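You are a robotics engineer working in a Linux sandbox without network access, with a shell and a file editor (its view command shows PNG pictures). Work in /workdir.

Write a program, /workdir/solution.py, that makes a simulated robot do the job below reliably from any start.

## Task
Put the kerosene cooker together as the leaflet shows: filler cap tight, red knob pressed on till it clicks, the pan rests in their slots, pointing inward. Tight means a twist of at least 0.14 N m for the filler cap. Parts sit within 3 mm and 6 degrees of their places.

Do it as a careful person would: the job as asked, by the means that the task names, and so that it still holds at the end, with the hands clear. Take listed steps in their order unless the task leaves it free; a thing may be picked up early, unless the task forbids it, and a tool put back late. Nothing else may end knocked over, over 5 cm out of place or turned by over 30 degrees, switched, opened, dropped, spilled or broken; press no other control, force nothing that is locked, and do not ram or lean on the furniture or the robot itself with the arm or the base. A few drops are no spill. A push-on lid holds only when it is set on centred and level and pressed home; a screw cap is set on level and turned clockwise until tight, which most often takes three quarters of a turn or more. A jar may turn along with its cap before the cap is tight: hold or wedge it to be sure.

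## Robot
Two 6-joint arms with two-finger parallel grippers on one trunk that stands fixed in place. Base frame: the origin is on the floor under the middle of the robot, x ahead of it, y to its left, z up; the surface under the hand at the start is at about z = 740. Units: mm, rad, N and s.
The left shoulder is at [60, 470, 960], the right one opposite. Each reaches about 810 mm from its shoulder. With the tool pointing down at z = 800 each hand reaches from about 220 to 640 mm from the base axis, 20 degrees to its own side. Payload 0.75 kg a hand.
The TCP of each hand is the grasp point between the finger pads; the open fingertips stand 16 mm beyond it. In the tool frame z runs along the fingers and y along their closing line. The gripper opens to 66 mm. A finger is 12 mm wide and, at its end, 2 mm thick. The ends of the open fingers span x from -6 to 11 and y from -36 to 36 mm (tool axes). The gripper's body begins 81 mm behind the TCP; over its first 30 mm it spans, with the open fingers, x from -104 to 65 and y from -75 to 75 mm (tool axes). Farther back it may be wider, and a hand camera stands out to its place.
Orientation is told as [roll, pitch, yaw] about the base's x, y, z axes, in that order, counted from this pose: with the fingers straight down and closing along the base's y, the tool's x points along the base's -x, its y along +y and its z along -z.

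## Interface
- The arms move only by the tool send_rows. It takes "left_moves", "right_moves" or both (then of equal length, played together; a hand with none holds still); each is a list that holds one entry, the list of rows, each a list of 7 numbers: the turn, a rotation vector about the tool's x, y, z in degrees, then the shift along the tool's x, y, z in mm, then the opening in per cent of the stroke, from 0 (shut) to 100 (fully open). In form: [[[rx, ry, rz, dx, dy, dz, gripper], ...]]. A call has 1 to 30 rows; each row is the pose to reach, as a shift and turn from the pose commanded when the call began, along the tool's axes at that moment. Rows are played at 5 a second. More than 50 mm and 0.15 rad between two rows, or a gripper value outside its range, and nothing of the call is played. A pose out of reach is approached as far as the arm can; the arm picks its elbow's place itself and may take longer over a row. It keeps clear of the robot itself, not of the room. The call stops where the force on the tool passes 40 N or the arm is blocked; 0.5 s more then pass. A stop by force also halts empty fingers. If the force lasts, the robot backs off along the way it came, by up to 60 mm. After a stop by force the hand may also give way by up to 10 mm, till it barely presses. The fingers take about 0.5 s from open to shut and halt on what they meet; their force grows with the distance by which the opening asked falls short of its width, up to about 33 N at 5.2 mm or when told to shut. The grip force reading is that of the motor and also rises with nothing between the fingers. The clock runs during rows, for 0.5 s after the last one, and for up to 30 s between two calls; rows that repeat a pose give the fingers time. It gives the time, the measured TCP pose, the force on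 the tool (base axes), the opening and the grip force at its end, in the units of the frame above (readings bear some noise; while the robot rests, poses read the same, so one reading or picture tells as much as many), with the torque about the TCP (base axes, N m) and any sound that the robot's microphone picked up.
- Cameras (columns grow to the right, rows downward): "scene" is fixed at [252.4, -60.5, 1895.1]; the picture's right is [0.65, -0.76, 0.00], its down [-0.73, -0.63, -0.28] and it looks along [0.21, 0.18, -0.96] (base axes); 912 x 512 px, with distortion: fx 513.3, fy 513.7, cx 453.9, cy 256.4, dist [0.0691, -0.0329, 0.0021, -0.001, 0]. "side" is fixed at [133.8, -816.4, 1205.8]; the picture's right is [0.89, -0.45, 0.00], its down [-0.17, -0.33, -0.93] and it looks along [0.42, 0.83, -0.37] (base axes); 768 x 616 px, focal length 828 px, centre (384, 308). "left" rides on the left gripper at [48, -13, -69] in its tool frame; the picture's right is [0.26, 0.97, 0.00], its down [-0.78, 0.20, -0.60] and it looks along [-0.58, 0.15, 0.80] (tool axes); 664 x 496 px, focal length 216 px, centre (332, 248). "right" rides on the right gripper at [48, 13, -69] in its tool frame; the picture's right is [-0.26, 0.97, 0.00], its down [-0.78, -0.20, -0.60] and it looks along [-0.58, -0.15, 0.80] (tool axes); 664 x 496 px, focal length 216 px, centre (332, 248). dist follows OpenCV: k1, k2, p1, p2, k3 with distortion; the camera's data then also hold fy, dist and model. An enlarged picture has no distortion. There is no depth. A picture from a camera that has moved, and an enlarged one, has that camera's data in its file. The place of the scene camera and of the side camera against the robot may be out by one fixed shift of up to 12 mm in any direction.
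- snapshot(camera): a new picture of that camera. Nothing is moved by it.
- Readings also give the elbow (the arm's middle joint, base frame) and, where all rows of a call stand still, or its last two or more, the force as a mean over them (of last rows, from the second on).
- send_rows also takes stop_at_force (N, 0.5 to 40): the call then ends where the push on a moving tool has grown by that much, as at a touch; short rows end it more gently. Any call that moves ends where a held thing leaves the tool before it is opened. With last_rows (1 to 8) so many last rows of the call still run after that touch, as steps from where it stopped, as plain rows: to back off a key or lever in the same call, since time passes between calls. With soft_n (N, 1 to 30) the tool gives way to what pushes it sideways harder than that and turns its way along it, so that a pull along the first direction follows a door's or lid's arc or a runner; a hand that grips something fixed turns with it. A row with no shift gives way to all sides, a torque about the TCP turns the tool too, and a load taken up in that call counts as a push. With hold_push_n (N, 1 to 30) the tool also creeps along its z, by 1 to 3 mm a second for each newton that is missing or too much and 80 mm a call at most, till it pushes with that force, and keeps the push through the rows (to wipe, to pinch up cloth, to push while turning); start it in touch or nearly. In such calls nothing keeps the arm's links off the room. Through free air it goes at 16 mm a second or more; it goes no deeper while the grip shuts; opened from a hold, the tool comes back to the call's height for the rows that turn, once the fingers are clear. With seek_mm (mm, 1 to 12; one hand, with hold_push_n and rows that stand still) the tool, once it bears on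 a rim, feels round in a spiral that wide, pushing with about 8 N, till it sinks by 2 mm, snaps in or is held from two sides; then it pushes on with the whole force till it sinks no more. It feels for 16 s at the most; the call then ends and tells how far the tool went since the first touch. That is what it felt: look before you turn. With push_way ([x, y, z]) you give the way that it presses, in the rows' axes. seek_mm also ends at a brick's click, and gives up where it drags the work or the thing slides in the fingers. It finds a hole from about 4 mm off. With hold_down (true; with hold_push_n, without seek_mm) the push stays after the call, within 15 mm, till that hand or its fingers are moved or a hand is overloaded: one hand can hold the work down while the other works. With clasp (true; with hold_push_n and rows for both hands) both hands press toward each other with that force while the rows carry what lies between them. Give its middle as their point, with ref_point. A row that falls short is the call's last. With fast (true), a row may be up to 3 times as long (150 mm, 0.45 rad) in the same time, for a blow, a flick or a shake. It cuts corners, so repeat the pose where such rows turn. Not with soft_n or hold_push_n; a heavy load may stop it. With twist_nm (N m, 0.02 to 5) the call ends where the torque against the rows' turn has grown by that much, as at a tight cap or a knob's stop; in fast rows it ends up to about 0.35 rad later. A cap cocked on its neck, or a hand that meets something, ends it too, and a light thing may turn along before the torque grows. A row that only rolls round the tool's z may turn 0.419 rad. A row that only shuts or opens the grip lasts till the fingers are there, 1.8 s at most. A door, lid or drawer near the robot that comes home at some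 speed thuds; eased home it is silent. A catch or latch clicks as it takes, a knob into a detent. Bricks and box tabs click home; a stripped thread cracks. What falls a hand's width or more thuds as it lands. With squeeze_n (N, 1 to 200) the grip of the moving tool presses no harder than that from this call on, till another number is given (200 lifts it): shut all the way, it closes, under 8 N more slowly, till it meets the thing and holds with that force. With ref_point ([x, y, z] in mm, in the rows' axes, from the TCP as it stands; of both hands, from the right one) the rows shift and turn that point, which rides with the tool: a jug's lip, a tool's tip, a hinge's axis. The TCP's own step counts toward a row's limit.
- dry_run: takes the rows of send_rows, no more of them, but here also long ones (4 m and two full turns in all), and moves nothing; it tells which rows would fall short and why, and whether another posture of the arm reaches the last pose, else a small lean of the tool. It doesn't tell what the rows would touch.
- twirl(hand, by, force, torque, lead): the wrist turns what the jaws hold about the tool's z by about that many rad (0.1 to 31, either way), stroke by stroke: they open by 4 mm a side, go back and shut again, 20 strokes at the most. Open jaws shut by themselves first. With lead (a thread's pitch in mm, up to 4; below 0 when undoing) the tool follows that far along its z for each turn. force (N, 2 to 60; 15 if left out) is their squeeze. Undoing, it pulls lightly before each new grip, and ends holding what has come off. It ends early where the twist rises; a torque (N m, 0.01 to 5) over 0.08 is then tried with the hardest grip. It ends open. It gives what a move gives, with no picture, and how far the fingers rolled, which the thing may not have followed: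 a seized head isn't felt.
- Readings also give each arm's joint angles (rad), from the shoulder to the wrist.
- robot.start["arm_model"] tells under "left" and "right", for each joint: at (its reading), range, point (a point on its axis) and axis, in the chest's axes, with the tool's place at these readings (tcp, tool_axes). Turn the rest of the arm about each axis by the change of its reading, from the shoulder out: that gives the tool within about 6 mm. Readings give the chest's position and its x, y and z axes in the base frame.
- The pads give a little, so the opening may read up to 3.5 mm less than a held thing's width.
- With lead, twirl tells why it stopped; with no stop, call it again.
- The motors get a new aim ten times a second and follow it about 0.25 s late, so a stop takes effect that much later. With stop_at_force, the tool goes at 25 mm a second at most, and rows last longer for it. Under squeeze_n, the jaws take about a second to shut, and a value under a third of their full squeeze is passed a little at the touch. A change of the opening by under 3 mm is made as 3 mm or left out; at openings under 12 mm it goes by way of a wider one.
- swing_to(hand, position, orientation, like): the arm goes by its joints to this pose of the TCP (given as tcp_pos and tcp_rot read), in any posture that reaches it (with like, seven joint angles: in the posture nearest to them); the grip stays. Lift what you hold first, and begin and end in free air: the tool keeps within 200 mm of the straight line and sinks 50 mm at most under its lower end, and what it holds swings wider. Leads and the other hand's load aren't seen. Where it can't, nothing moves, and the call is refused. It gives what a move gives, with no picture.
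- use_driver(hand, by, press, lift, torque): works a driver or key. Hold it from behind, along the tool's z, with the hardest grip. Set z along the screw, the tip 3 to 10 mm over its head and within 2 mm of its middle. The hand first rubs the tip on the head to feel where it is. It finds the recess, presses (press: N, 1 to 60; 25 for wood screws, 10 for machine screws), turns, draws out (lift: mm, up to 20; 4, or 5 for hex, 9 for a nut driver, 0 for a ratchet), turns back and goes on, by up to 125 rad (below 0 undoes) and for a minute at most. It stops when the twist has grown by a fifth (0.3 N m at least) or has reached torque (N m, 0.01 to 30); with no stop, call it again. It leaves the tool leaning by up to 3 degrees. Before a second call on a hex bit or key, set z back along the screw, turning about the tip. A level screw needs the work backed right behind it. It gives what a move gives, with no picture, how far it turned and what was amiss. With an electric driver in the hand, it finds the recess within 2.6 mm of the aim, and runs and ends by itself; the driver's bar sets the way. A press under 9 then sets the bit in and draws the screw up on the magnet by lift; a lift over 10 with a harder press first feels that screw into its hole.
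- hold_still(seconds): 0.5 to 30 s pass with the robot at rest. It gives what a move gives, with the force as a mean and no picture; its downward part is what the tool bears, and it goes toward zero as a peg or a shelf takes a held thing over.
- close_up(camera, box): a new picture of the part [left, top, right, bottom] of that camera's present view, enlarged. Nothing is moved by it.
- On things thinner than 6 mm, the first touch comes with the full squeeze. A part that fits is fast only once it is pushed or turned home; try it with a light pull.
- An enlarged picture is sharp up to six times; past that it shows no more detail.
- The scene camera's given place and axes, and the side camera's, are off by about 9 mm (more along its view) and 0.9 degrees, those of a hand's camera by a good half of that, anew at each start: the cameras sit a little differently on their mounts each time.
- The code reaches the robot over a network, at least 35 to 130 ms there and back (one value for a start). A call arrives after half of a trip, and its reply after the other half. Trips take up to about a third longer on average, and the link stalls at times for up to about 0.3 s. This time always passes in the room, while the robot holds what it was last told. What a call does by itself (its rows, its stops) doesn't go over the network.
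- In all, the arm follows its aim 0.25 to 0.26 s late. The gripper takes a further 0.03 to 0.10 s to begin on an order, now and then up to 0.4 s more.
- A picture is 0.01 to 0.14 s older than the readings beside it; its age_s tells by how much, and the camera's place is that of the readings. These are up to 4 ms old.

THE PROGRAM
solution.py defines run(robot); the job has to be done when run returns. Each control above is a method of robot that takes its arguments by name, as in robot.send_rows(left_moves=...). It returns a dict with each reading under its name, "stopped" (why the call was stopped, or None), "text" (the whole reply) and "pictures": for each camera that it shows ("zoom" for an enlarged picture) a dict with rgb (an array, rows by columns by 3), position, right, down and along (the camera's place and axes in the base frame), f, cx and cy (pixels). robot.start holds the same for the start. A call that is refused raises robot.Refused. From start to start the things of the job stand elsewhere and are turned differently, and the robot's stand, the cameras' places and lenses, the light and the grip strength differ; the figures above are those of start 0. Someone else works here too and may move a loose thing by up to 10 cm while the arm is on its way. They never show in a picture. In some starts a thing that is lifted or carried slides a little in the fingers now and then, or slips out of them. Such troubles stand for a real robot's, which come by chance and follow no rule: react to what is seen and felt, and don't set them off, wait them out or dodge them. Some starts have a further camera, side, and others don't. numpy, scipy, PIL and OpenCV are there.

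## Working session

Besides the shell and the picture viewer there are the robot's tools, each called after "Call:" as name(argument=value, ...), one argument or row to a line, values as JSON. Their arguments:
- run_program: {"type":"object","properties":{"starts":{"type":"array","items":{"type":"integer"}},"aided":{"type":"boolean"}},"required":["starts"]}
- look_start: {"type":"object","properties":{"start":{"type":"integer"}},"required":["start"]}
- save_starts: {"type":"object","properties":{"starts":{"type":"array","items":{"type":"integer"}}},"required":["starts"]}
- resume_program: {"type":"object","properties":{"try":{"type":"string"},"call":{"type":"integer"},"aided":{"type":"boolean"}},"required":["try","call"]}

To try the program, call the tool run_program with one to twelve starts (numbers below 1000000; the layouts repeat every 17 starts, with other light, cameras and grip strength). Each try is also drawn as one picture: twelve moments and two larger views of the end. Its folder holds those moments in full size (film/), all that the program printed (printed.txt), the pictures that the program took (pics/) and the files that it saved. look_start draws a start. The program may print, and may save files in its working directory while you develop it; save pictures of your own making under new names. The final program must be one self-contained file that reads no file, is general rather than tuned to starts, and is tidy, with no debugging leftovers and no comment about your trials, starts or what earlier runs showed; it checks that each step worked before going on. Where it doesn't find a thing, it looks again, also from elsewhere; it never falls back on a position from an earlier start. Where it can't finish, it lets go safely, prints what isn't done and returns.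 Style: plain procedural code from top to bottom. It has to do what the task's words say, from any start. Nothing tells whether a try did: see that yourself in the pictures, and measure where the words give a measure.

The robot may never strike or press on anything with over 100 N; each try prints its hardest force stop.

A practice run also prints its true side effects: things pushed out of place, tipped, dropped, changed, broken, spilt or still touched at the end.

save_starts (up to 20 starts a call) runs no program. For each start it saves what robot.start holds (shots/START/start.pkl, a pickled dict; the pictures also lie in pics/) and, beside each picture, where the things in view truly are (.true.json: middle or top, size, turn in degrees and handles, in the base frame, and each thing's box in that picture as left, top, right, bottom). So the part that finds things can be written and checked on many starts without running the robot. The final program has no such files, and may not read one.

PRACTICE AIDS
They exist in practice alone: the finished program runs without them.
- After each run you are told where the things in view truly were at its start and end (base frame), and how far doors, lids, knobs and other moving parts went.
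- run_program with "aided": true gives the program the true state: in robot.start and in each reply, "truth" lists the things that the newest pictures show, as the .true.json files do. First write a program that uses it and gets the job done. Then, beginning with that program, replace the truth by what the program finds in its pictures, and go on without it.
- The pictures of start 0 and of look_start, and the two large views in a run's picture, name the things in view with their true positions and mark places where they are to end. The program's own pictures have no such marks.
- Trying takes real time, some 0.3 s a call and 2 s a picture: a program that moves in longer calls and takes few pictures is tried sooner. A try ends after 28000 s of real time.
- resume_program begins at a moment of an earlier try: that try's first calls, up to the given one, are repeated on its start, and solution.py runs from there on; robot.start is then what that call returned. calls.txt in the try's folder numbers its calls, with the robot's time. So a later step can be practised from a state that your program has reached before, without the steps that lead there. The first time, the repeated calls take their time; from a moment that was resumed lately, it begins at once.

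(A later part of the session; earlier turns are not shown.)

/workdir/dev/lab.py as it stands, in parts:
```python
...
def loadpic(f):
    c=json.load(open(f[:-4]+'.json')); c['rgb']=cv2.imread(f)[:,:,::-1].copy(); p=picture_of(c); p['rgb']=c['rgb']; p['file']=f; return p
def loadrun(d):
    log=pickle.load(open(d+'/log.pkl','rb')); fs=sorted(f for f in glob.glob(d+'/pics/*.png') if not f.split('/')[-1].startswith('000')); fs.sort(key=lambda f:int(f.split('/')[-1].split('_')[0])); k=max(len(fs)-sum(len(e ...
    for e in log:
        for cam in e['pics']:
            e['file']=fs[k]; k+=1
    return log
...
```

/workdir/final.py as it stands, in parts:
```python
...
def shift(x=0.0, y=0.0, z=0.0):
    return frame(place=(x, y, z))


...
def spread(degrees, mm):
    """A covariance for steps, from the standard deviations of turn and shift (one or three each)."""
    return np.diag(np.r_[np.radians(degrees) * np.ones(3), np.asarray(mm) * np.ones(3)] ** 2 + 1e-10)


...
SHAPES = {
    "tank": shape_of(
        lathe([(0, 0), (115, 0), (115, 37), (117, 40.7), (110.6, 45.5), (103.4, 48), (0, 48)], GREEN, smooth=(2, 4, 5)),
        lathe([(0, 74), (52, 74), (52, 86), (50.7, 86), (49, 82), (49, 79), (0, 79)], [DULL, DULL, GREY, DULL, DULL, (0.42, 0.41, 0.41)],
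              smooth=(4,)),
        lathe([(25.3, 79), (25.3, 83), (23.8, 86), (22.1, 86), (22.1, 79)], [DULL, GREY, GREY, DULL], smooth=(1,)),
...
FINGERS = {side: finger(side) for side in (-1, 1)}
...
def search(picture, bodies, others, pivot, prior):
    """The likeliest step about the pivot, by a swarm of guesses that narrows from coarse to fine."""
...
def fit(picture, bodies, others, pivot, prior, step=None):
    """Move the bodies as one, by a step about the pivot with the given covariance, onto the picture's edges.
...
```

View /workdir/tmp/m.png

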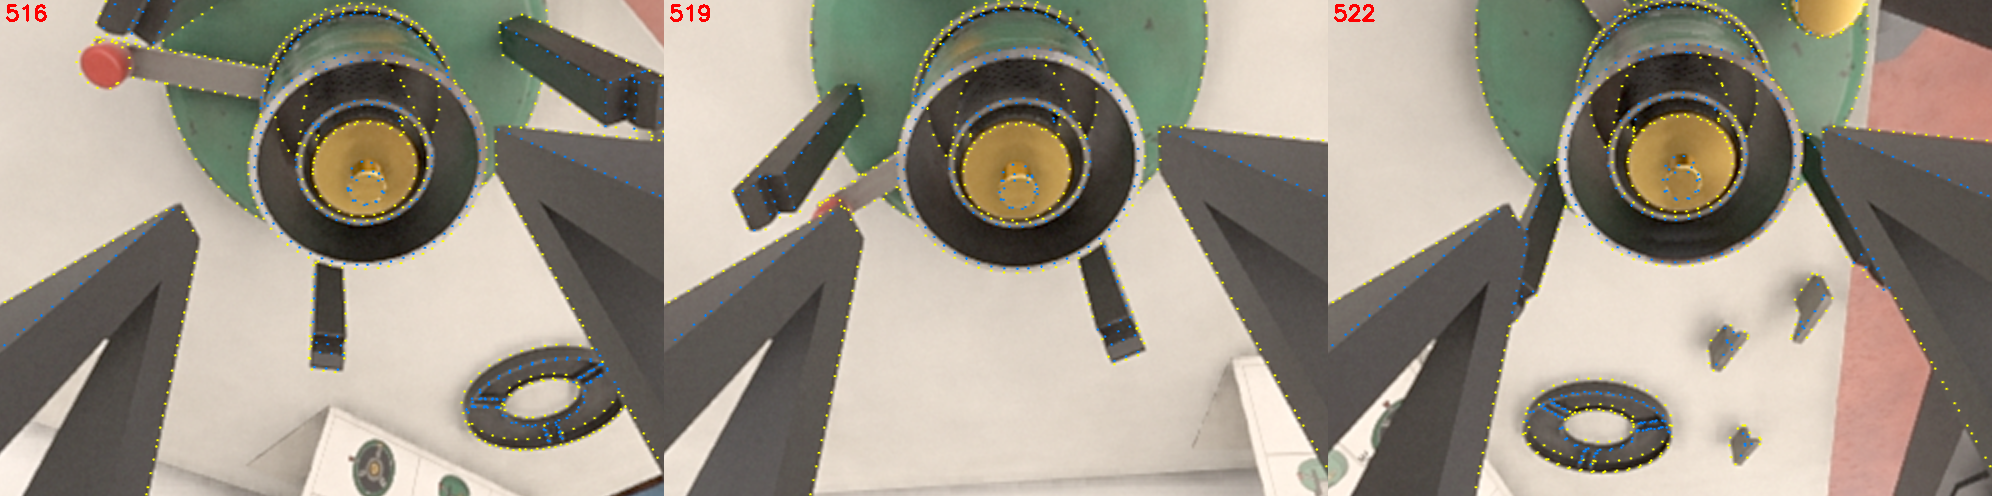

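```bash
cd /workdir; for f in runs/04[0-6]_start*/said.txt; do grep -B1 "SEATED spreader 1.5" $f | grep -o "measure.*" | sed "s|^|$(basename $(dirname $f)) |"; done | awk '{print}' | sort -k3,3n | head -40; cat src/c_vision.py
```

```text
040_start90 measure 0.29 272 [-0.1  0.1 -0.  -0.  -0.1  0.9] | measure 0.46 280 [ 0.5 -3.5 -0.  -0.5  0.3  4.6] | 
046_start140 measure 0.30 285 [-0.2 -0.1 -0.  -0.3  0.7  0.5] | measure 0.45 294 [-0.6 -3.1  0.  -1.7  0.7  5.4] | 
040_start95 measure 0.32 278 [ 0.3 -0.2 -0.   0.4  0.8  1.9] | 
042_start111 measure 0.33 274 [ 0.1 -0.3 -0.  -0.3  0.4 -0.1] | 
043_start130 measure 0.35 279 [ 0.1 -0.   0.  -0.4  0.1  0. ] | 
040_start90 measure 0.36 286 [ 0.3 -0.5 -0.   0.3  0.3  2.1] | 
043_start122 measure 0.37 264 [-0.  -1.  -0.  -0.1 -0.2  0.9] | 
040_start95 measure 0.38 281 [-1.2 -0.4 -0.  -0.3  0.1  1.7] | 
043_start122 measure 0.38 252 [-0.1 -0.2 -0.   0.5  0.3  1.4] | 
043_start128 measure 0.38 289 [-0.9  0.6  0.  -0.1  0.1  2. ] | 
040_start90 measure 0.40 276 [-0.2 -0.1 -0.  -0.2  0.3  0.6] | 
041_start96 measure 0.42 300 [-0.2 -0.2 -0.  -0.6  0.2  0.6] | 
043_start129 measure 0.42 291 [-0.4 -1.1 -0.  -0.2 -0.1  1.4] | 
040_start90 measure 0.43 289 [-1.  -0.4 -0.   0.1 -0.1  2.2] | 
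041_start101 measure 0.43 276 [ 0.1 -1.3 -0.  -0.4  0.7  1.9] | 
042_start114 measure 0.43 301 [ 0.5 -0.2 -0.  -0.6  0.2  0.3] | 
046_start140 measure 0.43 294 [-1.4 -0.5 -0.  -0.7  0.2  1.6] | 
043_start108 measure 0.45 298 [ 0.1 -0.1  0.  -0.6  0.2  1. ] | 
046_start142 measure 0.45 265 [-0.3 -1.1 -0.  -0.1  0.3  1.2] | 
041_start99 measure 0.46 279 [-0.1 -0.3 -0.  -0.3  0.4  0.7] | 
040_start89 measure 0.47 284 [-0.  -0.2  0.  -0.6 -0.1  0.4] | 
041_start102 measure 0.47 280 [-0.3 -0.2 -0.  -0.   0.7 -0.1] | 
045_start212 measure 0.47 291 [ 0.1 -0.2  0.  -0.5 -0.   0. ] | 
046_start132 measure 0.47 289 [-0.  -0.7  0.  -0.   0.2  2.3] | 
041_start105 measure 0.48 274 [-0.5  0.3 -0.   0.6 -0.9  3.2] | 
042_start108 measure 0.48 291 [ 0.  -1.1  0.  -0.4 -0.   1.6] | 
041_start97 measure 0.49 277 [ 0.  -0.3 -0.  -0.5  0.5  0.4] | 
042_start115 measure 0.49 276 [ 0.  -0.3  0.  -0.5  0.2  0.7] | 
040_start87 measure 0.50 276 [-0.2 -1.1 -0.  -0.   0.3  2.5] | 
041_start107 measure 0.50 279 [-0.1 -0.  -0.  -0.2  0.4  1. ] | 
042_start108 measure 0.50 276 [-0.1  0.1 -0.   0.   0.5  1.6] | 
042_start117 measure 0.50 275 [ 0.3  0.1  0.   0.1 -0.5  2.2] | 
045_start207 measure 0.50 290 [-0.1 -1.2  0.  -0.4  0.3  1.7] | 
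041_start106 measure 0.52 284 [ 0.1 -0.3  0.  -0.4  0.1  1.4] | 
042_start112 measure 0.52 296 [-0.3 -1.5 -0.  -0.4  0.3  1.5] | 
041_start98 measure 0.53 300 [ 0.3 -0.8  0.  -0.2  0.4  1.9] | 
042_start110 measure 0.54 274 [ 0.  -0.3 -0.  -0.9  0.1  0.8] | 
042_start119 measure 0.54 290 [ 0.  -0.4  0.  -0.9  0.4  0.8] | 
043_start127 measure 0.54 295 [ 0.3 -0.2  0.  -0.8  0.   1.5] | 
046_start141 measure 0.55 280 [ 0.2 -0.4  0.  -0.9 -0.3  0.9] | 
# ---------------------------------------------------------------- fitting shapes to pictures
# A body is a pair of shape and pose; in this section poses are told in the camera's frame.

def picture_of(data):
    axes = np.array([data["right"], data["down"], data["along"]], float).T
    return {"light": tint_of(data["rgb"].astype(np.float32) / 180), "blurred": {}, "f": data["f"], "shading": 1,
            "centre": np.array([data["cx"], data["cy"]], float),
            "pose": frame(Rotation.from_matrix(axes).as_matrix(), data["position"])}


def pixels(picture, points):
    return picture["centre"] + picture["f"] * points[..., :2] / np.maximum(points[..., 2:], 1)


def in_view(picture, spots, margin=3):
    size = picture["light"].shape[1::-1]
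    return ((spots > margin) & (spots < np.subtract(size, margin))).all(-1)


def sample(picture, spots, halvings=0):
    """The picture's log colours at a table of spots, from a copy that is halved in size so many times."""
    if halvings not in picture["blurred"]:
        image = picture["light"]
        for _ in range(halvings):
            image = cv2.pyrDown(image)
        picture["blurred"][halvings] = image
    if not spots.size:
        return np.zeros(spots.shape[:2] + (3,), np.float32)
    spots = ((spots - 0.5) / 2 ** halvings).astype(np.float32)
    return cv2.remap(picture["blurred"][halvings], spots, None, cv2.INTER_LINEAR, borderMode=cv2.BORDER_REPLICATE)


def band_hits(bands, eye, rays):
    x, y, (r0, z0, r1, z1) = eye[0] - bands[:, 0], eye[1] - bands[:, 1], bands[:, 2:].T
    dx, dy, dz = rays.T[:, :, None]
    slope = (r1 - r0) / (z1 - z0)
    radius = r0 + slope * (eye[2] - z0)
    a, b = dx ** 2 + dy ** 2 - (slope * dz) ** 2, x * dx + y * dy - radius * slope * dz
    root = np.sqrt(b * b - a * (x * x + y * y - radius ** 2))
    far = np.stack([-b - root, -b + root]) / a
    part = (eye[2] + far * dz - z0) / (z1 - z0)
    return np.where((far > 0) & (part >= 0) & (part <= 1), far, np.inf).min(0)


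@np.errstate(all="ignore")
def cast(bodies, rays):
    """How far each ray from the camera gets, and the log colour that it meets."""
    reach, tints = np.full(len(rays), np.inf), np.tile(shaded(WHITE, 1), (len(rays), 1))
    for shape, pose in bodies:
        middle = moved(pose, shape["middle"])
        near = np.flatnonzero(middle @ middle - np.maximum(rays @ middle, 0) ** 2 < shape["size"] ** 2)
        if not len(near):
            continue
        pose = pose @ shape["frame"]
        eye, local, hits = inv(pose)[:3, 3], rays[near] @ pose[:3, :3], []
        if len(shape["bands"]):
            far = band_hits(shape["bands"], eye, local)
            hits.append((far.min(1), shape["band tints"][far.argmin(1)]))
        for planes, faces in shape["blocks"]:
            rate = local @ planes[:, :3].T
            far = -(planes[:, :3] @ eye + planes[:, 3]) / rate
            entry, leave = np.where(rate < 0, far, -np.inf), np.where(rate > 0, far, np.inf).min(1)
            far = entry.max(1)
            hits.append((np.where((far < leave) & (far > 0), far, np.inf), faces[entry.argmax(1)]))
        for far, tint in hits:
            first = far < reach[near]
            reach[near[first]], tints[near[first]] = far[first], tint[first]
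    return reach, tints


def outline(shape, eye):
    """Points a millimetre apart on the shape's edges and on the flanks of its round solids.

    With each comes its tangent, and a fourth number that is 0 where the edge is smooth.
    """
    points, tangents = [shape["points"]], [shape["tangents"]]
    for x, y, r0, z0, r1, z1 in shape["bands"]:
        if z1 - z0 > 1:
            slope = (r1 - r0) / (z1 - z0)
            cosine = (r0 + slope * (eye[2] - z0)) / (np.hypot(eye[0] - x, eye[1] - y) + 1e-6)
            for side in (-1, 1) if abs(cosine) < 1 else ():
                a = np.arctan2(eye[1] - y, eye[0] - x) + side * np.arccos(cosine)
                way = unit(np.array([slope * np.cos(a), slope * np.sin(a), 1]))
                part = np.arange(0.5, np.hypot(r1 - r0, z1 - z0))[:, None]
                points.append((x + r0 * np.cos(a), y + r0 * np.sin(a), z0) + part * way)
                tangents.append(0 * part + np.r_[way, 1])
    return np.vstack(points), np.vstack(tangents)


def edge_marks(picture, bodies, others, count):
    """About count visible spots on the bodies' edges, each with its normal and the colours due on both sides."""
    points, tangents, owners = [], [], []
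    for number, (shape, pose) in enumerate(bodies):
        pose = pose @ shape["frame"]
        local, ways = outline(shape, inv(pose)[:3, 3])
        points.append(moved(pose, local))
        tangents.append(np.c_[ways[:, :3] @ pose[:3, :3].T, ways[:, 3]])
        owners.append(np.full(len(local), number))
    points, tangents, owners = np.vstack(points), np.vstack(tangents), np.concatenate(owners)
    spots = pixels(picture, points)
    along = pixels(picture, points + tangents[:, :3]) - spots
    length = np.cumsum(norm(along, axis=1) * (in_view(picture, spots) & (points[:, 2] > 10)))
    pitch = max(length[-1] / count / 2, 2)
    keep = np.flatnonzero(np.diff(length // pitch, prepend=0))
    points, owners, normals = points[keep], owners[keep], unit(along[keep])[:, ::-1] * (-1, 1)
    aside = np.c_[normals, np.zeros(len(keep))] * points[:, 2:] / picture["f"]
    rays = np.vstack([points + 0.08 * unit(aside), points - 0.08 * unit(aside), points + 1.2 * aside, points - 1.2 * aside])
    reach, tints = cast(list(bodies) + list(others), unit(rays))
    reach, tints = reach.reshape(4, -1), tints.reshape(4, -1, 3)
    seen = reach[:2].max(0) > norm(points, axis=1) + np.where(tangents[keep, 3], -0.8, 2)
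    return {"points": points[seen], "normals": normals[seen], "aside": aside[seen], "owners": owners[seen],
            "contrast": picture["shading"] * np.nan_to_num(tints[2] - tints[3])[seen], "pitch": pitch}


def likeness(contrast, due):
    """How well colour steps found (any table by mark by 3) match the steps due, from below 0 to 1.

    Where the hue is to change, brightness counts little, since metal shines.
    """
    dimming = np.minimum(1.6 * due.std(1, keepdims=True), 0.75)
    contrast, due = [steps - dimming * steps.mean(-1, keepdims=True) for steps in (contrast, due)]
    size = norm(due, axis=1)
    plain = size < 0.3
    forward = np.einsum("...ij,ij->...i", contrast, unit(due))
    total = np.sqrt(np.einsum("...j,...j->...", contrast, contrast))
    match = np.clip((1.6 * forward - 0.6 * total) / np.maximum(0.5 * size, 0.12), -0.3, 1)
    return np.where(plain, 0.4 * np.minimum(total / 0.2, 1), match)


def rate_poses(picture, marks, changes, halvings):
    """For a stack of changes of pose, how well the marks then lie on the picture's edges."""
    sides = []
    for side in (1, -1):
        points = marks["points"] + side * 1.2 * 2 ** halvings * marks["aside"]
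        points = points @ changes[:, :3, :3].transpose(0, 2, 1) + changes[:, None, :3, 3]
        sides.append(sample(picture, pixels(picture, points), halvings))
    return likeness(sides[0] - sides[1], marks["contrast"]).sum(1) / max(len(marks["points"]), 12)


def sharp_edges(picture):
    """For eight normals, half-size maps from 0 to 1 of where a sharp edge is near; shadows are too soft."""
    light, maps = cv2.pyrDown(picture["light"]), []
    slopes = [(cv2.Sobel(image, -1, 1, 0), cv2.Sobel(image, -1, 0, 1)) for image in (light, cv2.GaussianBlur(light, (0, 0), 2))]
    for a in np.arange(8) * np.pi / 8:
        (step, across), (soft, _) = [[norm(float(np.cos(b)) * dx + float(np.sin(b)) * dy, axis=2) for b in (a, a + np.pi / 2)]
                                     for dx, dy in slopes]
        edge = np.clip((step - 1.3 * across) / (0.7 * step + 0.05), 0, 1) * np.clip((step - 1.2 * soft - 0.05) / 0.15, 0, 1)
        maps.append(cv2.GaussianBlur(cv2.dilate(edge, np.ones((3, 3))), (0, 0), 0.8))
    return maps - np.min(maps, 0)


def rate_outlines(picture, marks, changes):
    """For a stack of changes of pose, the share of the marks that then lie near a sharp edge, whichever side of it is darker."""
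    points = marks["points"] @ changes[:, :3, :3].transpose(0, 2, 1) + changes[:, None, :3, 3]
    spots = np.clip(pixels(picture, points), 1, np.subtract(picture["light"].shape[1::-1], 2)).astype(int) // 2
    maps = np.round(np.arctan2(*marks["normals"].T[::-1]) * 8 / np.pi).astype(int) % 8
    return picture["edges"][maps, spots[..., 1], spots[..., 0]].sum(1) / max(len(maps), 12)


def mark_slopes(picture, marks, pivot):
    """Pixels that each mark moves along its normal for a step about the pivot."""
    points, normals = marks["points"], marks["normals"]
    push = np.c_[normals, -(normals * points[:, :2]).sum(1) / points[:, 2]] * picture["f"] / points[:, 2:]
    push = push @ pivot[:3, :3]
    return np.c_[np.cross(moved(inv(pivot), points), push), push]


def nearest_edges(picture, marks, window):
    """The offset in pixels from each mark to a fitting edge within the window, and how much to trust it."""
    offsets = np.arange(-window - 3, window + 3.1, 0.5)
    normals = marks["normals"][:, None]
    line = pixels(picture, marks["points"])[:, None] + offsets[:, None] * normals
    light = np.mean([sample(picture, line + k * normals[..., ::-1] * (1, -1)) for k in (-1, 0, 1)], 0)
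    slope = gaussian_filter1d(light, 1.4, axis=1, order=1)[:, 5:-5].transpose(1, 0, 2) * 5
    offsets, size = offsets[6:-6], norm(slope, axis=2)
    peak = (size[1:-1] > size[:-2]) & (size[1:-1] >= size[2:])
    worth = likeness(slope[1:-1], marks["contrast"]) * peak
    best, each = (worth * np.exp(-(offsets[:, None] / window) ** 2)).argmax(0), np.arange(len(normals))
    before, at, after = size[best, each], size[best + 1, each], size[best + 2, each]
    fine = np.clip((before - after) / np.minimum(before - 2 * at + after, -1e-6), -1, 1) / 4
    return offsets[best] + fine, np.maximum(worth[best, each], 0)


def placed(bodies, change):
    return [(shape, change @ pose) for shape, pose in bodies]


def search(picture, bodies, others, pivot, prior):
    """The likeliest step about the pivot, by a swarm of guesses that narrows from coarse to fine."""
    marks = edge_marks(picture, bodies, others, 160)
    if len(marks["points"]) < 12:
        return np.zeros(6)
    slopes = mark_slopes(picture, marks, pivot)
    metric, weight = slopes.T @ slopes / len(slopes), inv(prior)
    doubt = np.sqrt(np.trace(metric @ prior))
    swarm = RANDOM.multivariate_normal(np.zeros(6), 1.5 * prior, int(np.clip(120 * doubt, 200, 4000)), method="eigh")
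    coarsest = int(np.clip(np.log2(doubt / 3 + 1), 0, 3))
    for halvings in [coarsest] + [level for level in range(coarsest, -1, -1) for _ in range(2)]:
        marks_near = rate_poses(picture, marks, pivot @ pose_of(swarm) @ inv(pivot), halvings)
        order = np.argsort(0.002 * ((swarm @ weight) * swarm).sum(1) - marks_near)
        best = swarm[order[:40]]
        jitter = inv(4 * weight + metric / 0.5 / 4 ** halvings)
        swarm = np.vstack([best, np.repeat(best, 10, 0) + RANDOM.multivariate_normal(np.zeros(6), jitter, 400, method="eigh")])
    return swarm[0]


def fit(picture, bodies, others, pivot, prior, step=None):
    """Move the bodies as one, by a step about the pivot with the given covariance, onto the picture's edges.

    Gives the step, the change of pose, the information gained, and for each body the share of its edges that was
    found and their length in pixels.
    """
    step = search(picture, bodies, others, pivot, prior) if step is None else step
    weight = inv(prior)
    gained, share, length = np.zeros((6, 6)), np.zeros(len(bodies)), np.zeros(len(bodies))
    for window in (6, 4, 2.5, 2):
        marks = edge_marks(picture, placed(bodies, pivot @ pose_of(step) @ inv(pivot)), others, 500)
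        if len(marks["points"]) < 8:
            break
        offsets, trust = nearest_edges(picture, marks, window)
        slopes, extra = mark_slopes(picture, marks, pivot @ pose_of(step)), np.zeros(6)
        for _ in range(6):
            misses = offsets - slopes @ extra
            weights = trust / (1 + (4 * misses / window) ** 2) ** 2 * min(1, marks["pitch"] / 4)
            gained = slopes.T @ (slopes * weights[:, None])
            extra = np.linalg.solve(gained + weight, slopes.T @ (weights * offsets) - weight @ step)
        step = step_of(pose_of(step) @ pose_of(extra))
        due = likeness(marks["contrast"], marks["contrast"]).clip(0.4)
        length = np.bincount(marks["owners"], due, len(bodies))
        share = np.bincount(marks["owners"], trust * (abs(misses) < 1), len(bodies)) / (length + 1e-6)
        length = length * marks["pitch"]
    return {"step": step, "change": pivot @ pose_of(step) @ inv(pivot), "gained": gained, "share": share, "length": length,
            "score": share @ length / (length.sum() + 1e-6)}


def colour_marks(picture, bodies, others, count):
    """About count points on the bodies and just round the first, with the colours due there beside the table's white."""
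    shape, pose = bodies[0]
    spots = pixels(picture, moved(pose, shape["corners"]))
    low, high = spots.min(0) - 12, spots.max(0) + 12
    pitch = np.sqrt(np.prod(high - low) / count)
    grid = np.stack(np.meshgrid(*[np.arange(a + pitch / 2, b, pitch) for a, b in zip(low, high)]), -1).reshape(-1, 2)
    rays = unit(np.c_[grid - picture["centre"], np.full(len(grid), picture["f"])])
    reach, tints = cast(bodies, rays)
    keep = (cast(others, rays)[0] >= reach) & ~np.isnan(tints[:, 0])
    inside = np.isfinite(reach)
    points = rays * np.where(inside, reach, norm(pose[:3, 3]))[:, None]
    return {"points": points[keep], "tints": tints[keep] - shaded(WHITE, 1), "inside": inside[keep]}


def rate_colours(picture, marks, changes, halvings):
    """For a stack of changes of pose, how well the picture shows the colours due, from 0 to 1; the spot may lie in shade."""
    points = marks["points"] @ changes[:, :3, :3].transpose(0, 2, 1) + changes[:, None, :3, 3]
    off = sample(picture, pixels(picture, points), halvings) - picture["white"] - marks["tints"].astype(np.float32)
    bright, leeway, inside = off.mean(-1), 1 + 1.5 * marks["tints"].std(1), marks["inside"]
    hue, shade = off - bright[..., None], np.clip(bright @ ~inside / max((~inside).sum(), 1), -0.45, 0)
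    bright = bright - np.outer(shade, 1 - inside / 2)
    match = 1 / (1 + ((bright / 0.35) ** 2 + (hue ** 2).sum(-1) / 0.4 ** 2) / leeway ** 2)
    return match @ inside / max(inside.sum(), 1) * np.sqrt(match @ ~inside / max((~inside).sum(), 1))
```

```bash
cd /workdir; cat src/b_shapes.py; cat dev/lab.py; cat dev/show.py; cat dev/logger.py
```

```text
# ---------------------------------------------------------------- shapes

WHITE, GREEN, BRASS, RED = (1, 1, 1), (0.32, 0.53, 0.43), (0.66, 0.51, 0.25), (0.85, 0.3, 0.28)
GREY, DULL, BLACK, SHADOW = (0.52, 0.51, 0.5), (0.35, 0.35, 0.35), (0.25, 0.25, 0.25), (0.15, 0.15, 0.15)
PINK, MAROON, BRONZE, UNKNOWN = (0.95, 0.75, 0.72), (0.45, 0.13, 0.12), (0.45, 0.32, 0.12), (np.nan, np.nan, np.nan)


def tint_of(colours):
    """Log colours, in which hue counts twice as much as brightness."""
    logs = np.log(colours + 0.1)
    return 2 * logs - logs.mean(-1, keepdims=True)


def shaded(colour, facing_up):
    return tint_of(np.multiply.outer(0.86 + 0.14 * np.asarray(facing_up), colour))


def lathe(profile, colours, at=(0, 0), smooth=()):
    """A round solid from (radius, height) points, anticlockwise; the rims listed in smooth show only as outlines."""
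    profile, bands, tints, points, tangents = np.array(profile, float), [], [], [], []
    for i, ((r0, z0), (r1, z1)) in enumerate(zip(profile, profile[1:])):
        bands.append([*at, r0, z0, r1, z1 + 0.01 * (z0 == z1)])
        colour = colours[i] if isinstance(colours, list) else colours
        tints.append(shaded(colour, (r0 - r1) / np.hypot(r1 - r0, z1 - z0)))
        if r0 > 0:
            a = np.arange(0, 2 * np.pi, 1 / r0)
            points.append(np.c_[at[0] + r0 * np.cos(a), at[1] + r0 * np.sin(a), z0 + 0 * a])
            tangents.append(np.c_[-np.sin(a), np.cos(a), 0 * a, 0 * a + (i not in smooth)])
    return {"bands": bands, "band tints": tints, "points": points, "tangents": tangents}


def block(corners, colour, edged=True):
    """A convex solid round the corners; one that is not edged only hides what lies behind it."""
    hull = ConvexHull(corners)
    points, tangents = [], []
    for i, others in enumerate(hull.neighbors):
        for j in others:
            if edged and i < j and hull.equations[i, :3] @ hull.equations[j, :3] < 0.9:
                a, b = hull.points[np.intersect1d(hull.simplices[i], hull.simplices[j])]
                part = np.arange(0.8, norm(b - a) - 0.5)[:, None]
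                points.append(a + part * unit(b - a))
                tangents.append(0 * part + np.r_[unit(b - a), 1])
    planes = np.unique(hull.equations.round(5), axis=0)
    return {"blocks": [(planes, shaded(colour, planes[:, 2]))], "points": points, "tangents": tangents, "corners": [hull.points]}


def slab(outline, y0, y1, colour, degrees=0, edged=True):
    corners = [(x, y, z) for x, z in outline for y in (y0, y1)]
    return block(moved(spin(np.radians(degrees)), corners), colour, edged)


def oblong(x0, x1, z0, z1):
    return [(x0, z0), (x1, z0), (x1, z1), (x0, z1)]


def shape_of(*solids):
    shape = {key: [item for solid in solids for item in solid.get(key, [])]
             for key in ("bands", "band tints", "blocks", "points", "tangents", "corners")}
    shape["bands"], shape["band tints"] = np.reshape(shape["bands"], (-1, 6)), np.array(shape["band tints"])
    shape["points"], shape["tangents"] = np.vstack(shape["points"]), np.vstack(shape["tangents"])
    shape["corners"] = np.vstack(shape["corners"] + [shape["points"][::4]])
    shape["middle"] = (shape["corners"].min(0) + shape["corners"].max(0)) / 2
    return dict(shape, size=norm(shape["corners"] - shape["middle"], axis=1).max() + 2, frame=np.eye(4))


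def tipped(shape, degrees):
    """The shape turned by so much about z, tipped over about y, and laid down with its middle over the origin."""
    tip = spin(np.pi / 2, (0, 1, 0)) @ spin(np.radians(degrees))
    tip = shift(*-moved(tip, shape["middle"])[:2], -moved(tip, shape["corners"])[:, 2].min()) @ tip
    return dict(shape, tip=tip, frame=tip @ shape["frame"], corners=moved(tip, shape["corners"]), middle=moved(tip, shape["middle"]))


def tube(outer, inner, height, outside, inside, stands=True):
    """An open tube; what shows through one that stands lies in its shadow."""
    profile = [(inner, 0), (outer, 0), (outer, height), (inner, height), (inner, 0.5)] + [(0, 0.5)] * stands
    return shape_of(lathe(profile, [inside, outside, GREY, inside, SHADOW], smooth=(0,)))


def red_knob(foot):
    """The knob; the foot of one that stands mirrors the table."""
    profile = [(0, 12), (3.7, 12), (3.7, 0), (8.7, 0), (9.8, 3), (10.4, 15.4), (10.6, 20), (8.3, 22), (0, 22)]
    return shape_of(lathe(profile, [MAROON, MAROON, RED, foot, foot, RED, RED, RED], smooth=(4, 5, 6, 7)))


def finger(side):
    """A finger as the hand camera sees it, in the tool's frame when shut: the blade, and the knuckle behind it."""
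    blade = [(7.5, 0.17, 16), (7.5, 1.7, 16), (-2.37, 0.17, 16), (-2.37, 1.7, 16),
             (18, 3.93, -34), (18, 22.2, -34), (-23.1, 5.13, -50), (-23.1, 28.7, -50)]
    knuckle = [(17, -31), (27, -37), (31, -44), (30, -54), (24, -82), (-20, -82), (-24, -49)]
    return shape_of(block(np.multiply(blade, (1, side, 1)), BLACK), slab(knuckle, 3 * side, 28 * side, BLACK, edged=False))


POSTS, SLOTS = (90, 210, 330), (30, 150, 270)
NECK, PIN = (0, -87.5), (135.2, 0)
SHAPES = {
    "tank": shape_of(
        lathe([(0, 0), (115, 0), (115, 37), (117, 40.7), (110.6, 45.5), (103.4, 48), (0, 48)], GREEN, smooth=(2, 4, 5)),
        lathe([(0, 74), (52, 74), (52, 86), (50.7, 86), (49, 82), (49, 79), (0, 79)], [DULL, DULL, GREY, DULL, DULL, (0.42, 0.41, 0.41)],
              smooth=(4,)),
        lathe([(25.3, 79), (25.3, 83), (23.8, 86), (22.1, 86), (22.1, 79)], [DULL, GREY, GREY, DULL], smooth=(1,)),
        lathe([(16.4, 79), (16.4, 86), (13, 90), (0, 90)], [SHADOW, GREY, GREY]),
        lathe([(12.9, 48), (12.9, 79.6), (10.3, 82), (9, 82), (0, 82)], [DULL, GREY, DULL, BLACK], NECK),
        lathe([(3, 61), (3, 72), (1.9, 74), (0, 74)], GREY, PIN, smooth=(1,)),
        slab(oblong(20, 146, 57, 61), -8.8, 8.8, GREY),
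        *[slab(oblong(88.4, 101.8, 48, 165), -8.8, 8.8, BLACK, a) for a in POSTS],
        *[slab([(95, 165), (101.8, 165), (101.8, 177), (99.5, 177), (95, 171)], -8.8, 8.8, BLACK, a) for a in POSTS]),
    "cap": shape_of(lathe([(0, 14), (14, 14), (14, 0), (17, 0), (17, 16.5), (15.7, 18), (0, 18)], [BRASS, BRONZE] + [BRASS] * 4, smooth=(4,))),
    "knob": red_knob(PINK),
    "narrow sleeve": tube(20, 18.1, 73.5, GREY, BLACK),
    "spreader": shape_of(lathe([(0, 0), (15, 0), (16.1, 3), (16.1, 7), (21, 7), (21, 9), (6, 11), (6, 21), (7, 21), (7, 23),
                                (6, 24), (0, 24)], BRASS, smooth=(2, 9))),
    "wide sleeve": tube(29, 27.2, 68.7, GREY, DULL),
    "drum": tube(48, 45.5, 79.4, UNKNOWN, GREY),
    "ring": shape_of(
        lathe([(46, 0), (94, 0), (94, 18), (91, 18), (91, 4), (49, 4), (49, 11), (46, 11), (46, 0)],
              [BLACK, BLACK, BLACK, SHADOW, BLACK, SHADOW, BLACK, BLACK]),
        *[slab(oblong(48.2, 91, low, high), 7.2 * side, 9 * side, colour, a, edged=low > 4)
          for a in SLOTS for side in (-1, 1) for low, high, colour in ((4, 12.75, BLACK), (12.75, 12.8, DULL))]),
    "rest": shape_of(
        slab([(-9, 1.4), (-7.6, 0), (29.6, 0), (31, 1.4), (31, 31), (27, 35), (-9, 35)], -5, 5, GREY),
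        slab([(-9, 18.3), (-31, 29), (-31, 35), (-9, 35)], -5, 5, GREY)),
}
LOOSE_SHAPES = {**SHAPES, "narrow sleeve": tube(20, 18.1, 73.5, GREY, BLACK, False), "wide sleeve": tube(29, 27.2, 68.7, GREY, DULL, False),
                "drum": tube(48, 45.5, 79.4, UNKNOWN, UNKNOWN, False), "knob": red_knob(RED)}

# A part that has fallen over is a kind of its own: the kind that one quarter turn makes of it, and the side that it fell to.
FALLEN = {"lying cap": ("cap", 0), "upturned cap": ("lying cap", 0), "lying knob": ("knob", 0), "upturned knob": ("lying knob", 0),
          "lying narrow sleeve": ("narrow sleeve", 0), "lying wide sleeve": ("wide sleeve", 0), "lying drum": ("drum", 0),
          "upended rest": ("rest", 0), "left-side rest": ("upended rest", 90), "right-side rest": ("upended rest", -90)}
for fallen, (righted, fell_to) in FALLEN.items():
    SHAPES[fallen] = LOOSE_SHAPES[fallen] = tipped(LOOSE_SHAPES[righted], fell_to)
FINGERS = {side: finger(side) for side in (-1, 1)}


import sys,glob,json,pickle,time,os
SRC='/workdir/src/'
for _f in sorted(glob.glob(SRC+'[a-y]_*.py')): exec(compile(open(_f).read(),_f,'exec'),globals())
np.set_printoptions(suppress=True,precision=2,linewidth=200)
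def loadpic(f):
    c=json.load(open(f[:-4]+'.json')); c['rgb']=cv2.imread(f)[:,:,::-1].copy(); p=picture_of(c); p['rgb']=c['rgb']; p['file']=f; return p
def loadrun(d):
    log=pickle.load(open(d+'/log.pkl','rb')); fs=sorted(f for f in glob.glob(d+'/pics/*.png') if not f.split('/')[-1].startswith('000')); fs.sort(key=lambda f:int(f.split('/')[-1].split('_')[0])); k=max(len(fs)-sum(len(e['pics']) for e in log),0)
    for e in log:
        for cam in e['pics']:
            e['file']=fs[k]; k+=1
    return log
def readT(r,h): return frame(Rotation.from_euler('xyz',r[h+'_tcp_rot']).as_matrix()@np.diag([-1.,1,-1]),r[h+'_tcp_pos'])
KINDS=[('tank','tank'),('cap','cap'),('knob','knob'),('narrow','narrow sleeve'),('spreader','spreader'),('wide','wide sleeve'),('drum','drum'),('ring','ring'),('rest','rest')]
def kind_of(name):
    for a,b in KINDS:
        if a in name: return b
def truthT(t):
    T=on_table(t['centre'][0],t['centre'][1],np.radians(t['yaw']))
    return T@shift(-14.5) if 'tank' in t['name'] else T
def draw(p,bodies,others=(),k=1,im=None,col=(0,255,255),gamma=.65):
    if im is None: im=cv2.resize(((rgb_of(p)[:,:,::-1]/255.)**gamma*255).astype(np.uint8),None,fx=k,fy=k,interpolation=cv2.INTER_CUBIC)
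    m=edge_marks(p,bodies,others,1500)
    for u,c in zip(pixels(p,m['points']),m['contrast']): cv2.circle(im,(int((u[0]*k-.5)*16),int((u[1]*k-.5)*16)),10,col if norm(c)>.25 else (255,128,0),-1,cv2.LINE_AA,4)
    return im
def truth_of(s):
    t=json.load(open(glob.glob(f'/workdir/shots/{s%17}/pics/*scene.true.json')[0])); t=t if isinstance(t,list) else t['things']
    return [(kind_of(x['name']),truthT(x)) for x in t if abs(x['centre'][1])<640 and kind_of(x['name']) and 'leaflet' not in x['name']]
def loadmosaic(d):
    m=pickle.load(open(d+'/mosaic.pkl','rb')); m['light']=tint_of(cv2.imread(d+'/mosaic.png')[:,:,::-1].astype(np.float32)/180); m['blurred']={}; m['shading']=1; m['view']=inv(m['pose']); m['fingers']=[]; sp=pixels(m,moved(m['view'],table_grid()[40:-40,15:-40])); m['white']=np.percentile(sample(m,sp,2)[in_view(m,sp)],60,axis=0); m['edges']=sharp_edges(m); return m
def rgb_of(p): L=p['light']; return np.clip((np.exp((L+L.mean(-1,keepdims=True))/2)-.1)*180,0,255)
def say(*a): pass
def remember(*a): pass
def new_job0(s=0):
    st=pickle.load(open(f'/workdir/shots/{s%17}/start.pkl','rb'))
    return {'scene':None,'caution':0,'drags':0,'false finds':[],'heard':'','arms':{h:new_arm(st,h) for h in HANDS},'things':{n:new_thing(n) for n in ('tank',)+PARTS}}
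def true_job(s):
    job=new_job0(s); i=0
    for k,T in truth_of(s):
        if k=='rest': i+=1
        job['things'][k+' %d'%i if k=='rest' else k]['pose']=T
    job['top']=ConvexHull([(240,-640),(900,-640),(900,640),(240,640)]).equations
    return job
class Replay:
    def __init__(s,d,n=0):
        s.log=loadrun(d); s.i=[i for i,e in enumerate(s.log) if e['name']=='snapshot' and e['args']['camera']=='scene'][n]
    def nxt(s,**k):
        e=s.log[s.i]; s.i+=1; c=list(e['pics'])[0]; return {'pictures':{c:dict(e['pics'][c],rgb=cv2.imread(e['file'])[:,:,::-1].copy())}}
    snapshot=close_up=nxt
def mosaic_of(d,n=0): return enlarged_picture({'robot':Replay(d,n)},'scene')
def scatter(sets,title='',size=(330,400)):
    W,H=size; im=np.full((H,W,3),255,np.uint8); X=np.concatenate([s[0] for s in sets]); Y=np.concatenate([s[1] for s in sets])
    if not len(X): return im
    x0,x1,y0,y1=X.min(),X.max()+1e-6,Y.min(),Y.max()+1e-6
    P=lambda x,y:(int(35+(x-x0)/(x1-x0)*(W-45)),int(H-20-(y-y0)/(y1-y0)*(H-40)))
    def ticks(a,b):
        st=10**np.floor(np.log10((b-a)/2.5)); st*=(1 if (b-a)/st<8 else 2 if (b-a)/st<14 else 5); return np.arange(np.ceil(a/st)*st,b,st)
    for t in ticks(x0,x1): cv2.line(im,P(t,y0),P(t,y1),(220,220,220)); cv2.putText(im,'%g'%round(t,4),(P(t,y0)[0]-10,H-5),0,.35,(0,0,0))
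    for t in ticks(y0,y1): cv2.line(im,P(x0,t),P(x1,t),(220,220,220)); cv2.putText(im,'%g'%round(t,4),(2,P(x0,t)[1]+3),0,.35,(0,0,0))
    for xs,ys,c in sets:
        for x,y in zip(xs,ys): cv2.circle(im,P(x,y),2,c,-1)
    cv2.putText(im,title,(40,14),0,.5,(0,0,0)); return im

VERB=False
# show.py run n1 n2 ... : hand pictures of these calls with the believed shapes drawn in
exec(open('/workdir/dev/lab.py').read())
d=glob.glob('/workdir/runs/'+sys.argv[1])[0]; log=loadrun(d); looks=pickle.load(open(d+'/looks.pkl','rb')); ims=[]
crop='-c' in sys.argv; raw='-r' in sys.argv
for n in [int(a) for a in sys.argv[2:] if a[0]!='-']:
    e=log[n-1]; p=loadpic(e['file']); L=looks.get(n); k=2 if crop else 1
    B=[]
    if L:
        B=[(SHAPES[a],L['view']@T) for a,T in L['things']]+[(FINGERS[s],L['mount']@shift(0,s*L['width']/2)) for s in(-1,1)]
        if L['held']: B.append((SHAPES[L['held'][0]],L['mount']@L['held'][1]))
    im=draw(p,B,k=k) if B and not raw else cv2.resize((255*(p['rgb'][:,:,::-1]/255.)**.65).astype(np.uint8),None,fx=k,fy=k,interpolation=cv2.INTER_CUBIC)
    im=im[250:746,332:996].copy() if crop else cv2.resize(im,(664,496)); cv2.putText(im,str(n),(5,20),0,.7,(0,0,255),2); ims.append(im)
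c=min(len(ims),3)
while len(ims)%c: ims.append(0*ims[0])
cv2.imwrite('/workdir/tmp/m.png',np.vstack([np.hstack(ims[i:i+c]) for i in range(0,len(ims),c)]))
import pickle, time
np.set_printoptions(suppress=True,precision=1,linewidth=250)
SAID=open('said.txt','w'); LOOKS={}
def say(*a): print(*a,end=' | ',file=SAID,flush=True)
def remember(job,arm,picture):
    v=view_of(arm); LOOKS[job['robot'].n]=dict(hand=arm['hand'],view=v,mount=arm['mount'],width=arm['width'],tool=tool_pose(arm),read=arm['read'],held=(arm['holds']['kind'],arm['holds']['grip']) if arm['holds'] else None,things=[(t['kind'],t['pose']) for t in standing(job)])
class Logged:
    def __init__(s,robot): s.robot=robot; s.start=robot.start if 'left' in robot.start['pictures'] and 'right' in robot.start['pictures'] else pickle.load(open('/workdir/shots/15/start.pkl','rb')); s.Refused=robot.Refused; s.log=[]; s.r=robot.start; s.truth=robot.start.get('truth'); s.tag=None; s.n=0; ROBOT.append(s)
    def __getattr__(s,name):
        def call(**k):
            r=getattr(s.robot,name)(**k); s.n+=1
            if 't' in r: s.r=r
            if r.get('truth'): s.truth=r['truth']
            for key in r:
                if 'sound' in key or 'heard' in key or 'micro' in key: say('SOUND',s.n,key,r[key])
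            if r.get('stopped'): say('STOP',s.n,r['stopped'])
            s.log.append(dict(n=s.n,name=name,tag=s.tag,args=k,reply={a:b for a,b in r.items() if a!='pictures'},pics={c:{a:b for a,b in p.items() if a!='rgb'} for c,p in r['pictures'].items()}))
            return r
        return call
    def save(s): pickle.dump(s.log,open('log.pkl','wb')); pickle.dump(LOOKS,open('looks.pkl','wb'))
def new_job(robot):
    return {'robot':robot,'scene':None,'heard':'','arms':{h:new_arm(robot.start,h) for h in HANDS},'things':{n:new_thing(n) for n in ('tank',)+PARTS}}
import copy,traceback
STATES={}
def checkpoint(job):
    STATES[job['robot'].n+job.get('base',0)]=copy.deepcopy({k:(v if k!='arms' else {h:dict(a) for h,a in v.items()}) for k,v in job.items() if k!='robot'}); pickle.dump(STATES,open('states.pkl','wb')); say('\nCHECKPOINT',job['robot'].n+job.get('base',0))
def resumed(robot,run,n):
    import glob
    job=pickle.load(open(glob.glob('/workdir/runs/'+run+'*/states.pkl')[0],'rb'))[n]; job['robot']=robot; job['base']=n; job.setdefault('heard',''); job.setdefault('drags',0); [take_reading(a,robot.robot.start) for a in job['arms'].values() if a['hand']+'_tcp_pos' in robot.robot.start]; return job
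def tr(robot,word): return [(t['centre'],t['yaw'],t['tilt'],t['foot_top_z']) for t in robot.truth or [] if word in t['name']]
def rep(r): say({k:v for k,v in r.items() if k not in('pictures','text','truth') and not k.startswith(('left','chest')) and 'joint' not in k and 'elbow' not in k})

TROUBLES=[0]
def debug_stop(job):
    TROUBLES[0]+=1; job['robot'].save(); return TROUBLES[0]>=MAXTROUBLES
VERB=False
_run=run
def run(robot):
    try: _run(robot)
    except Exception:
        say('\nTROUBLE CRASH',traceback.format_exc()[-300:].replace('\n',' ')); print(traceback.format_exc()); ROBOT[0].save()
ROBOT=[]
```

```bash
cd /workdir; cat > tmp/sprev.py <<'E'
exec(open('/workdir/dev/lab.py').read())
import re
from multiprocessing import Pool
def one(d):
    out=[]
    txt=open(d+'/said.txt').read().split('\n')
    try: log=loadrun(d); looks=pickle.load(open(d+'/looks.pkl','rb'))
    except Exception as e: return out
    for i,l in enumerate(txt):
        if not l.startswith('look') or 'measure' not in l: continue
        n=int(l.split()[1])
        nxt=txt[i+1] if i+1<len(txt) else ''
        if not('SEATED spreader 1.5' in nxt or (not nxt.startswith('SEATED') and re.search(r'measure 0\.\d+ 2\d\d',l))): continue
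        L=looks[n]; p=loadpic(log[n-1]['file'])
        sp=[T for k,T in L['things'] if k=='spreader']
        if not sp: continue
        body=L['view']@sp[0]
        others=[(SHAPES[a],L['view']@T) for a,T in L['things'] if a!='spreader']+[(FINGERS[s],L['mount']@shift(0,s*L['width']/2)) for s in(-1,1)]
        prior=spread((2,2,0),(1.5,1.5,3)); s=''
        for sh in (1,0):
            r=fit(dict(p,shading=sh),[(SHAPES['spreader'],body)],others,body,prior)
            s+=' | sh%d %.2f %s'%(sh,r['score'],np.round(r['step']*(57,57,57,1,1,1),1))
        r=fit(dict(p,shading=0),[(SHAPES['spreader'],body@shift(5,4,0))],others,body@shift(5,4,0),prior/9); s+=' | off %.2f'%r['score']
        out.append('%s %d%s'%(d.split('/')[-1],n,s))
    return out
with Pool(8) as P: R=sum(P.map(one,sorted(glob.glob('/workdir/runs/04[0-6]_start*/said.txt') and [os.path.dirname(f) for f in glob.glob('/workdir/runs/04[0-6]_start*/said.txt')])),[])
R.sort(key=lambda s:float(s.split('sh1 ')[1][:4]))
print(len(R)); print('\n'.join(R[:40]))
print('min sh0',sorted(float(s.split('sh0 ')[1][:4]) for s in R)[:10])
E
nproc; time python3 tmp/sprev.py
```

```text
2
79
046_start140 522 | sh1 0.27 [ 0.1 -0.7 -0.   0.1  0.8  1.8] | sh0 0.88 [-0.1 -0.4  0.  -0.8  0.   0.4] | off 0.39
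040_start90 472 | sh1 0.29 [-0.1  0.1 -0.  -0.  -0.   1.1] | sh0 0.98 [ 0.1 -0.2  0.  -0.3 -0.   0.8] | off 0.39
040_start95 455 | sh1 0.30 [ 0.2 -0.  -0.  -0.1  0.3  0.2] | sh0 0.96 [ 0.1 -0.2  0.  -0.4  0.2  0.6] | off 0.43
040_start95 461 | sh1 0.31 [ 0.  -0.1 -0.   0.5  0.8  1.9] | sh0 0.91 [ 0.2  0.   0.  -0.3 -0.3  0.5] | off 0.44
046_start140 516 | sh1 0.31 [-0.1 -0.2 -0.  -0.3  0.7  0.5] | sh0 0.93 [-0.1 -0.  -0.  -0.6  0.5  0.6] | off 0.42
043_start122 480 | sh1 0.35 [-0.1 -0.9 -0.  -0.   0.1  0.9] | sh0 0.97 [ 0.2 -0.  -0.  -0.8 -0.2 -0.2] | off 0.48
040_start90 478 | sh1 0.36 [ 0.5 -0.6 -0.   0.2  0.4  2. ] | sh0 0.94 [ 0.2 -0.  -0.  -0.2 -0.5  0.8] | off 0.47
042_start111 543 | sh1 0.36 [ 0.  -0.4 -0.  -0.5  0.3  0.1] | sh0 0.94 [ 0.1 -0.   0.  -0.4  0.3 -0. ] | off 0.44
043_start130 393 | sh1 0.36 [ 0.1 -0.   0.  -0.5  0.1  0.1] | sh0 0.96 [ 0.1  0.1 -0.  -0.6  0.   0.3] | off 0.37
043_start128 481 | sh1 0.37 [-0.8  0.7 -0.  -0.2  0.1  1.9] | sh0 0.94 [ 0.  -0.2 -0.   0.1  0.5  0.6] | off 0.43
040_start95 458 | sh1 0.38 [-1.2 -0.3 -0.  -0.3  0.1  1.7] | sh0 0.96 [ 0.4 -0.   0.  -0.1  0.5  0.3] | off 0.40
043_start122 416 | sh1 0.38 [-0.1 -0.2 -0.   0.6  0.3  1.3] | sh0 0.96 [ 0.1  0.2  0.  -0.4  0.1 -0.1] | off 0.38
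043_start129 437 | sh1 0.40 [-0.5 -1.1 -0.  -0.3 -0.   1.5] | sh0 0.96 [ 0.3 -0.2 -0.  -0.8  0.3 -0. ] | off 0.40
040_start90 417 | sh1 0.41 [-0.3 -0.1 -0.  -0.1  0.3  0.6] | sh0 0.97 [-0.1  0.2  0.  -0.3  0.3  0.6] | off 0.36
041_start101 506 | sh1 0.41 [ 0.1 -1.3  0.  -0.4  0.7  1.9] | sh0 0.90 [ 0.   0.1  0.  -0.7  0.2  0.1] | off 0.34
046_start140 519 | sh1 0.41 [-1.3 -0.5  0.  -0.6  0.2  1.7] | sh0 0.98 [ 0.2 -0.2  0.  -0.3  0.5  0.2] | off 0.30
040_start90 475 | sh1 0.42 [-0.8 -0.5  0.   0.1 -0.1  2.1] | sh0 0.97 [ 0.2  0.1 -0.  -0.   0.4  0.8] | off 0.38
041_start96 378 | sh1 0.43 [-0.2 -0.2 -0.  -0.6  0.2  0.7] | sh0 0.92 [ 0.  -0.1  0.  -0.4  0.2  0.2] | off 0.38
043_start108 434 | sh1 0.43 [ 0.3 -0.   0.  -0.6  0.2  1. ] | sh0 0.96 [ 0.2 -0.3  0.  -0.7 -0.1  0.9] | off 0.40
046_start142 434 | sh1 0.44 [-0.2 -1.1  0.  -0.2  0.4  1.4] | sh0 0.95 [ 0.1  0.  -0.  -0.6  0.1 -0.3] | off 0.41
041_start102 646 | sh1 0.45 [-0.4 -0.3 -0.  -0.1  0.6 -0.3] | sh0 0.90 [-0.2 -0.3 -0.   0.1  0.7 -0.1] | off 0.42
042_start114 531 | sh1 0.45 [ 0.5 -0.2 -0.  -0.7  0.2  0.4] | sh0 0.93 [ 0.5 -0.2 -0.  -0.5  0.1  0.2] | off 0.36
040_start89 458 | sh1 0.47 [-0.2 -0.2 -0.  -0.6 -0.1  0.4] | sh0 0.95 [ 0.  -0.  -0.  -0.3 -0.1  0. ] | off 0.44
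041_start105 636 | sh1 0.48 [-0.5  0.3 -0.   0.6 -0.9  3.2] | sh0 0.94 [ 0.8  0.5  0.   0.7 -0.5  1.8] | off 0.53
042_start115 679 | sh1 0.48 [ 0.3 -0.2  0.  -0.6  0.2  0.7] | sh0 0.96 [ 0.2  0.2 -0.  -0.5  0.2  0.3] | off 0.31
040_start87 475 | sh1 0.49 [-0.3 -1.1 -0.   0.1  0.4  2.4] | sh0 0.96 [-0.   0.   0.  -0.2 -0.   0.9] | off 0.43
041_start97 468 | sh1 0.49 [-0.1 -0.3 -0.  -0.5  0.5  0.4] | sh0 0.87 [-0.  -0.2  0.  -0.5  0.2  0.2] | off 0.39
041_start99 563 | sh1 0.49 [-0.2 -0.3 -0.  -0.3  0.3  0.8] | sh0 0.95 [ 0.  -0.2 -0.  -0.6  0.2  0.1] | off 0.37
042_start108 423 | sh1 0.49 [ 0.  -1.1  0.  -0.4  0.   1.6] | sh0 0.93 [ 0.2  0.1 -0.  -0.7 -0.1  0.3] | off 0.39
042_start108 489 | sh1 0.49 [-0.  -0.  -0.   0.1  0.5  1.7] | sh0 0.92 [-0.1  0.2  0.   0.1  0.3  1.4] | off 0.39
041_start107 437 | sh1 0.50 [-0.1 -0.2 -0.  -0.3  0.4  1. ] | sh0 0.97 [ 0.1 -0.3 -0.  -0.3  0.4  1.1] | off 0.44
045_start212 438 | sh1 0.50 [-0.  -0.4 -0.  -0.6 -0.1  0.3] | sh0 0.94 [ 0.3 -0.  -0.  -0.8  0.1  0.3] | off 0.37
046_start132 653 | sh1 0.50 [-0.1 -0.9 -0.  -0.1  0.2  2.3] | sh0 0.96 [ 0.2 -0.  -0.  -0.4 -0.   0.7] | off 0.40
042_start117 433 | sh1 0.51 [ 0.3  0.1  0.   0.1 -0.5  2.2] | sh0 0.62 [ 0.2  0.3  0.   0.2 -0.5  2. ] | off 0.27
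041_start98 562 | sh1 0.52 [ 0.1 -0.8 -0.  -0.2  0.5  1.8] | sh0 0.93 [ 0.2 -0.3 -0.  -0.4  0.   0.1] | off 0.38
045_start207 519 | sh1 0.52 [-0.1 -1.2 -0.  -0.4  0.3  1.7] | sh0 0.96 [ 0.1  0.2 -0.  -0.7  0.2  0.3] | off 0.38
041_start106 461 | sh1 0.53 [ 0.1 -0.5  0.  -0.4  0.1  1.6] | sh0 0.94 [ 0.2  0.2  0.  -0.4 -0.   0.5] | off 0.43
042_start112 444 | sh1 0.53 [-0.2 -1.5 -0.  -0.4  0.3  1.6] | sh0 0.91 [ 0.2 -0.1 -0.  -0.7  0.2  0.2] | off 0.47
042_start119 620 | sh1 0.53 [ 0.  -0.4 -0.  -0.8  0.4  0.7] | sh0 0.96 [ 0.1 -0.3 -0.  -0.7  0.2  0.2] | off 0.39
046_start141 479 | sh1 0.54 [ 0.2 -0.4  0.  -0.9 -0.3  1. ] | sh0 0.84 [ 0.4 -0.3 -0.  -0.8 -0.5  0.2] | off 0.34
min sh0 [0.59, 0.62, 0.71, 0.76, 0.8, 0.8, 0.81, 0.83, 0.84, 0.85]
real	0m11.490s
user	0m21.509s
sys	0m0.639s
```

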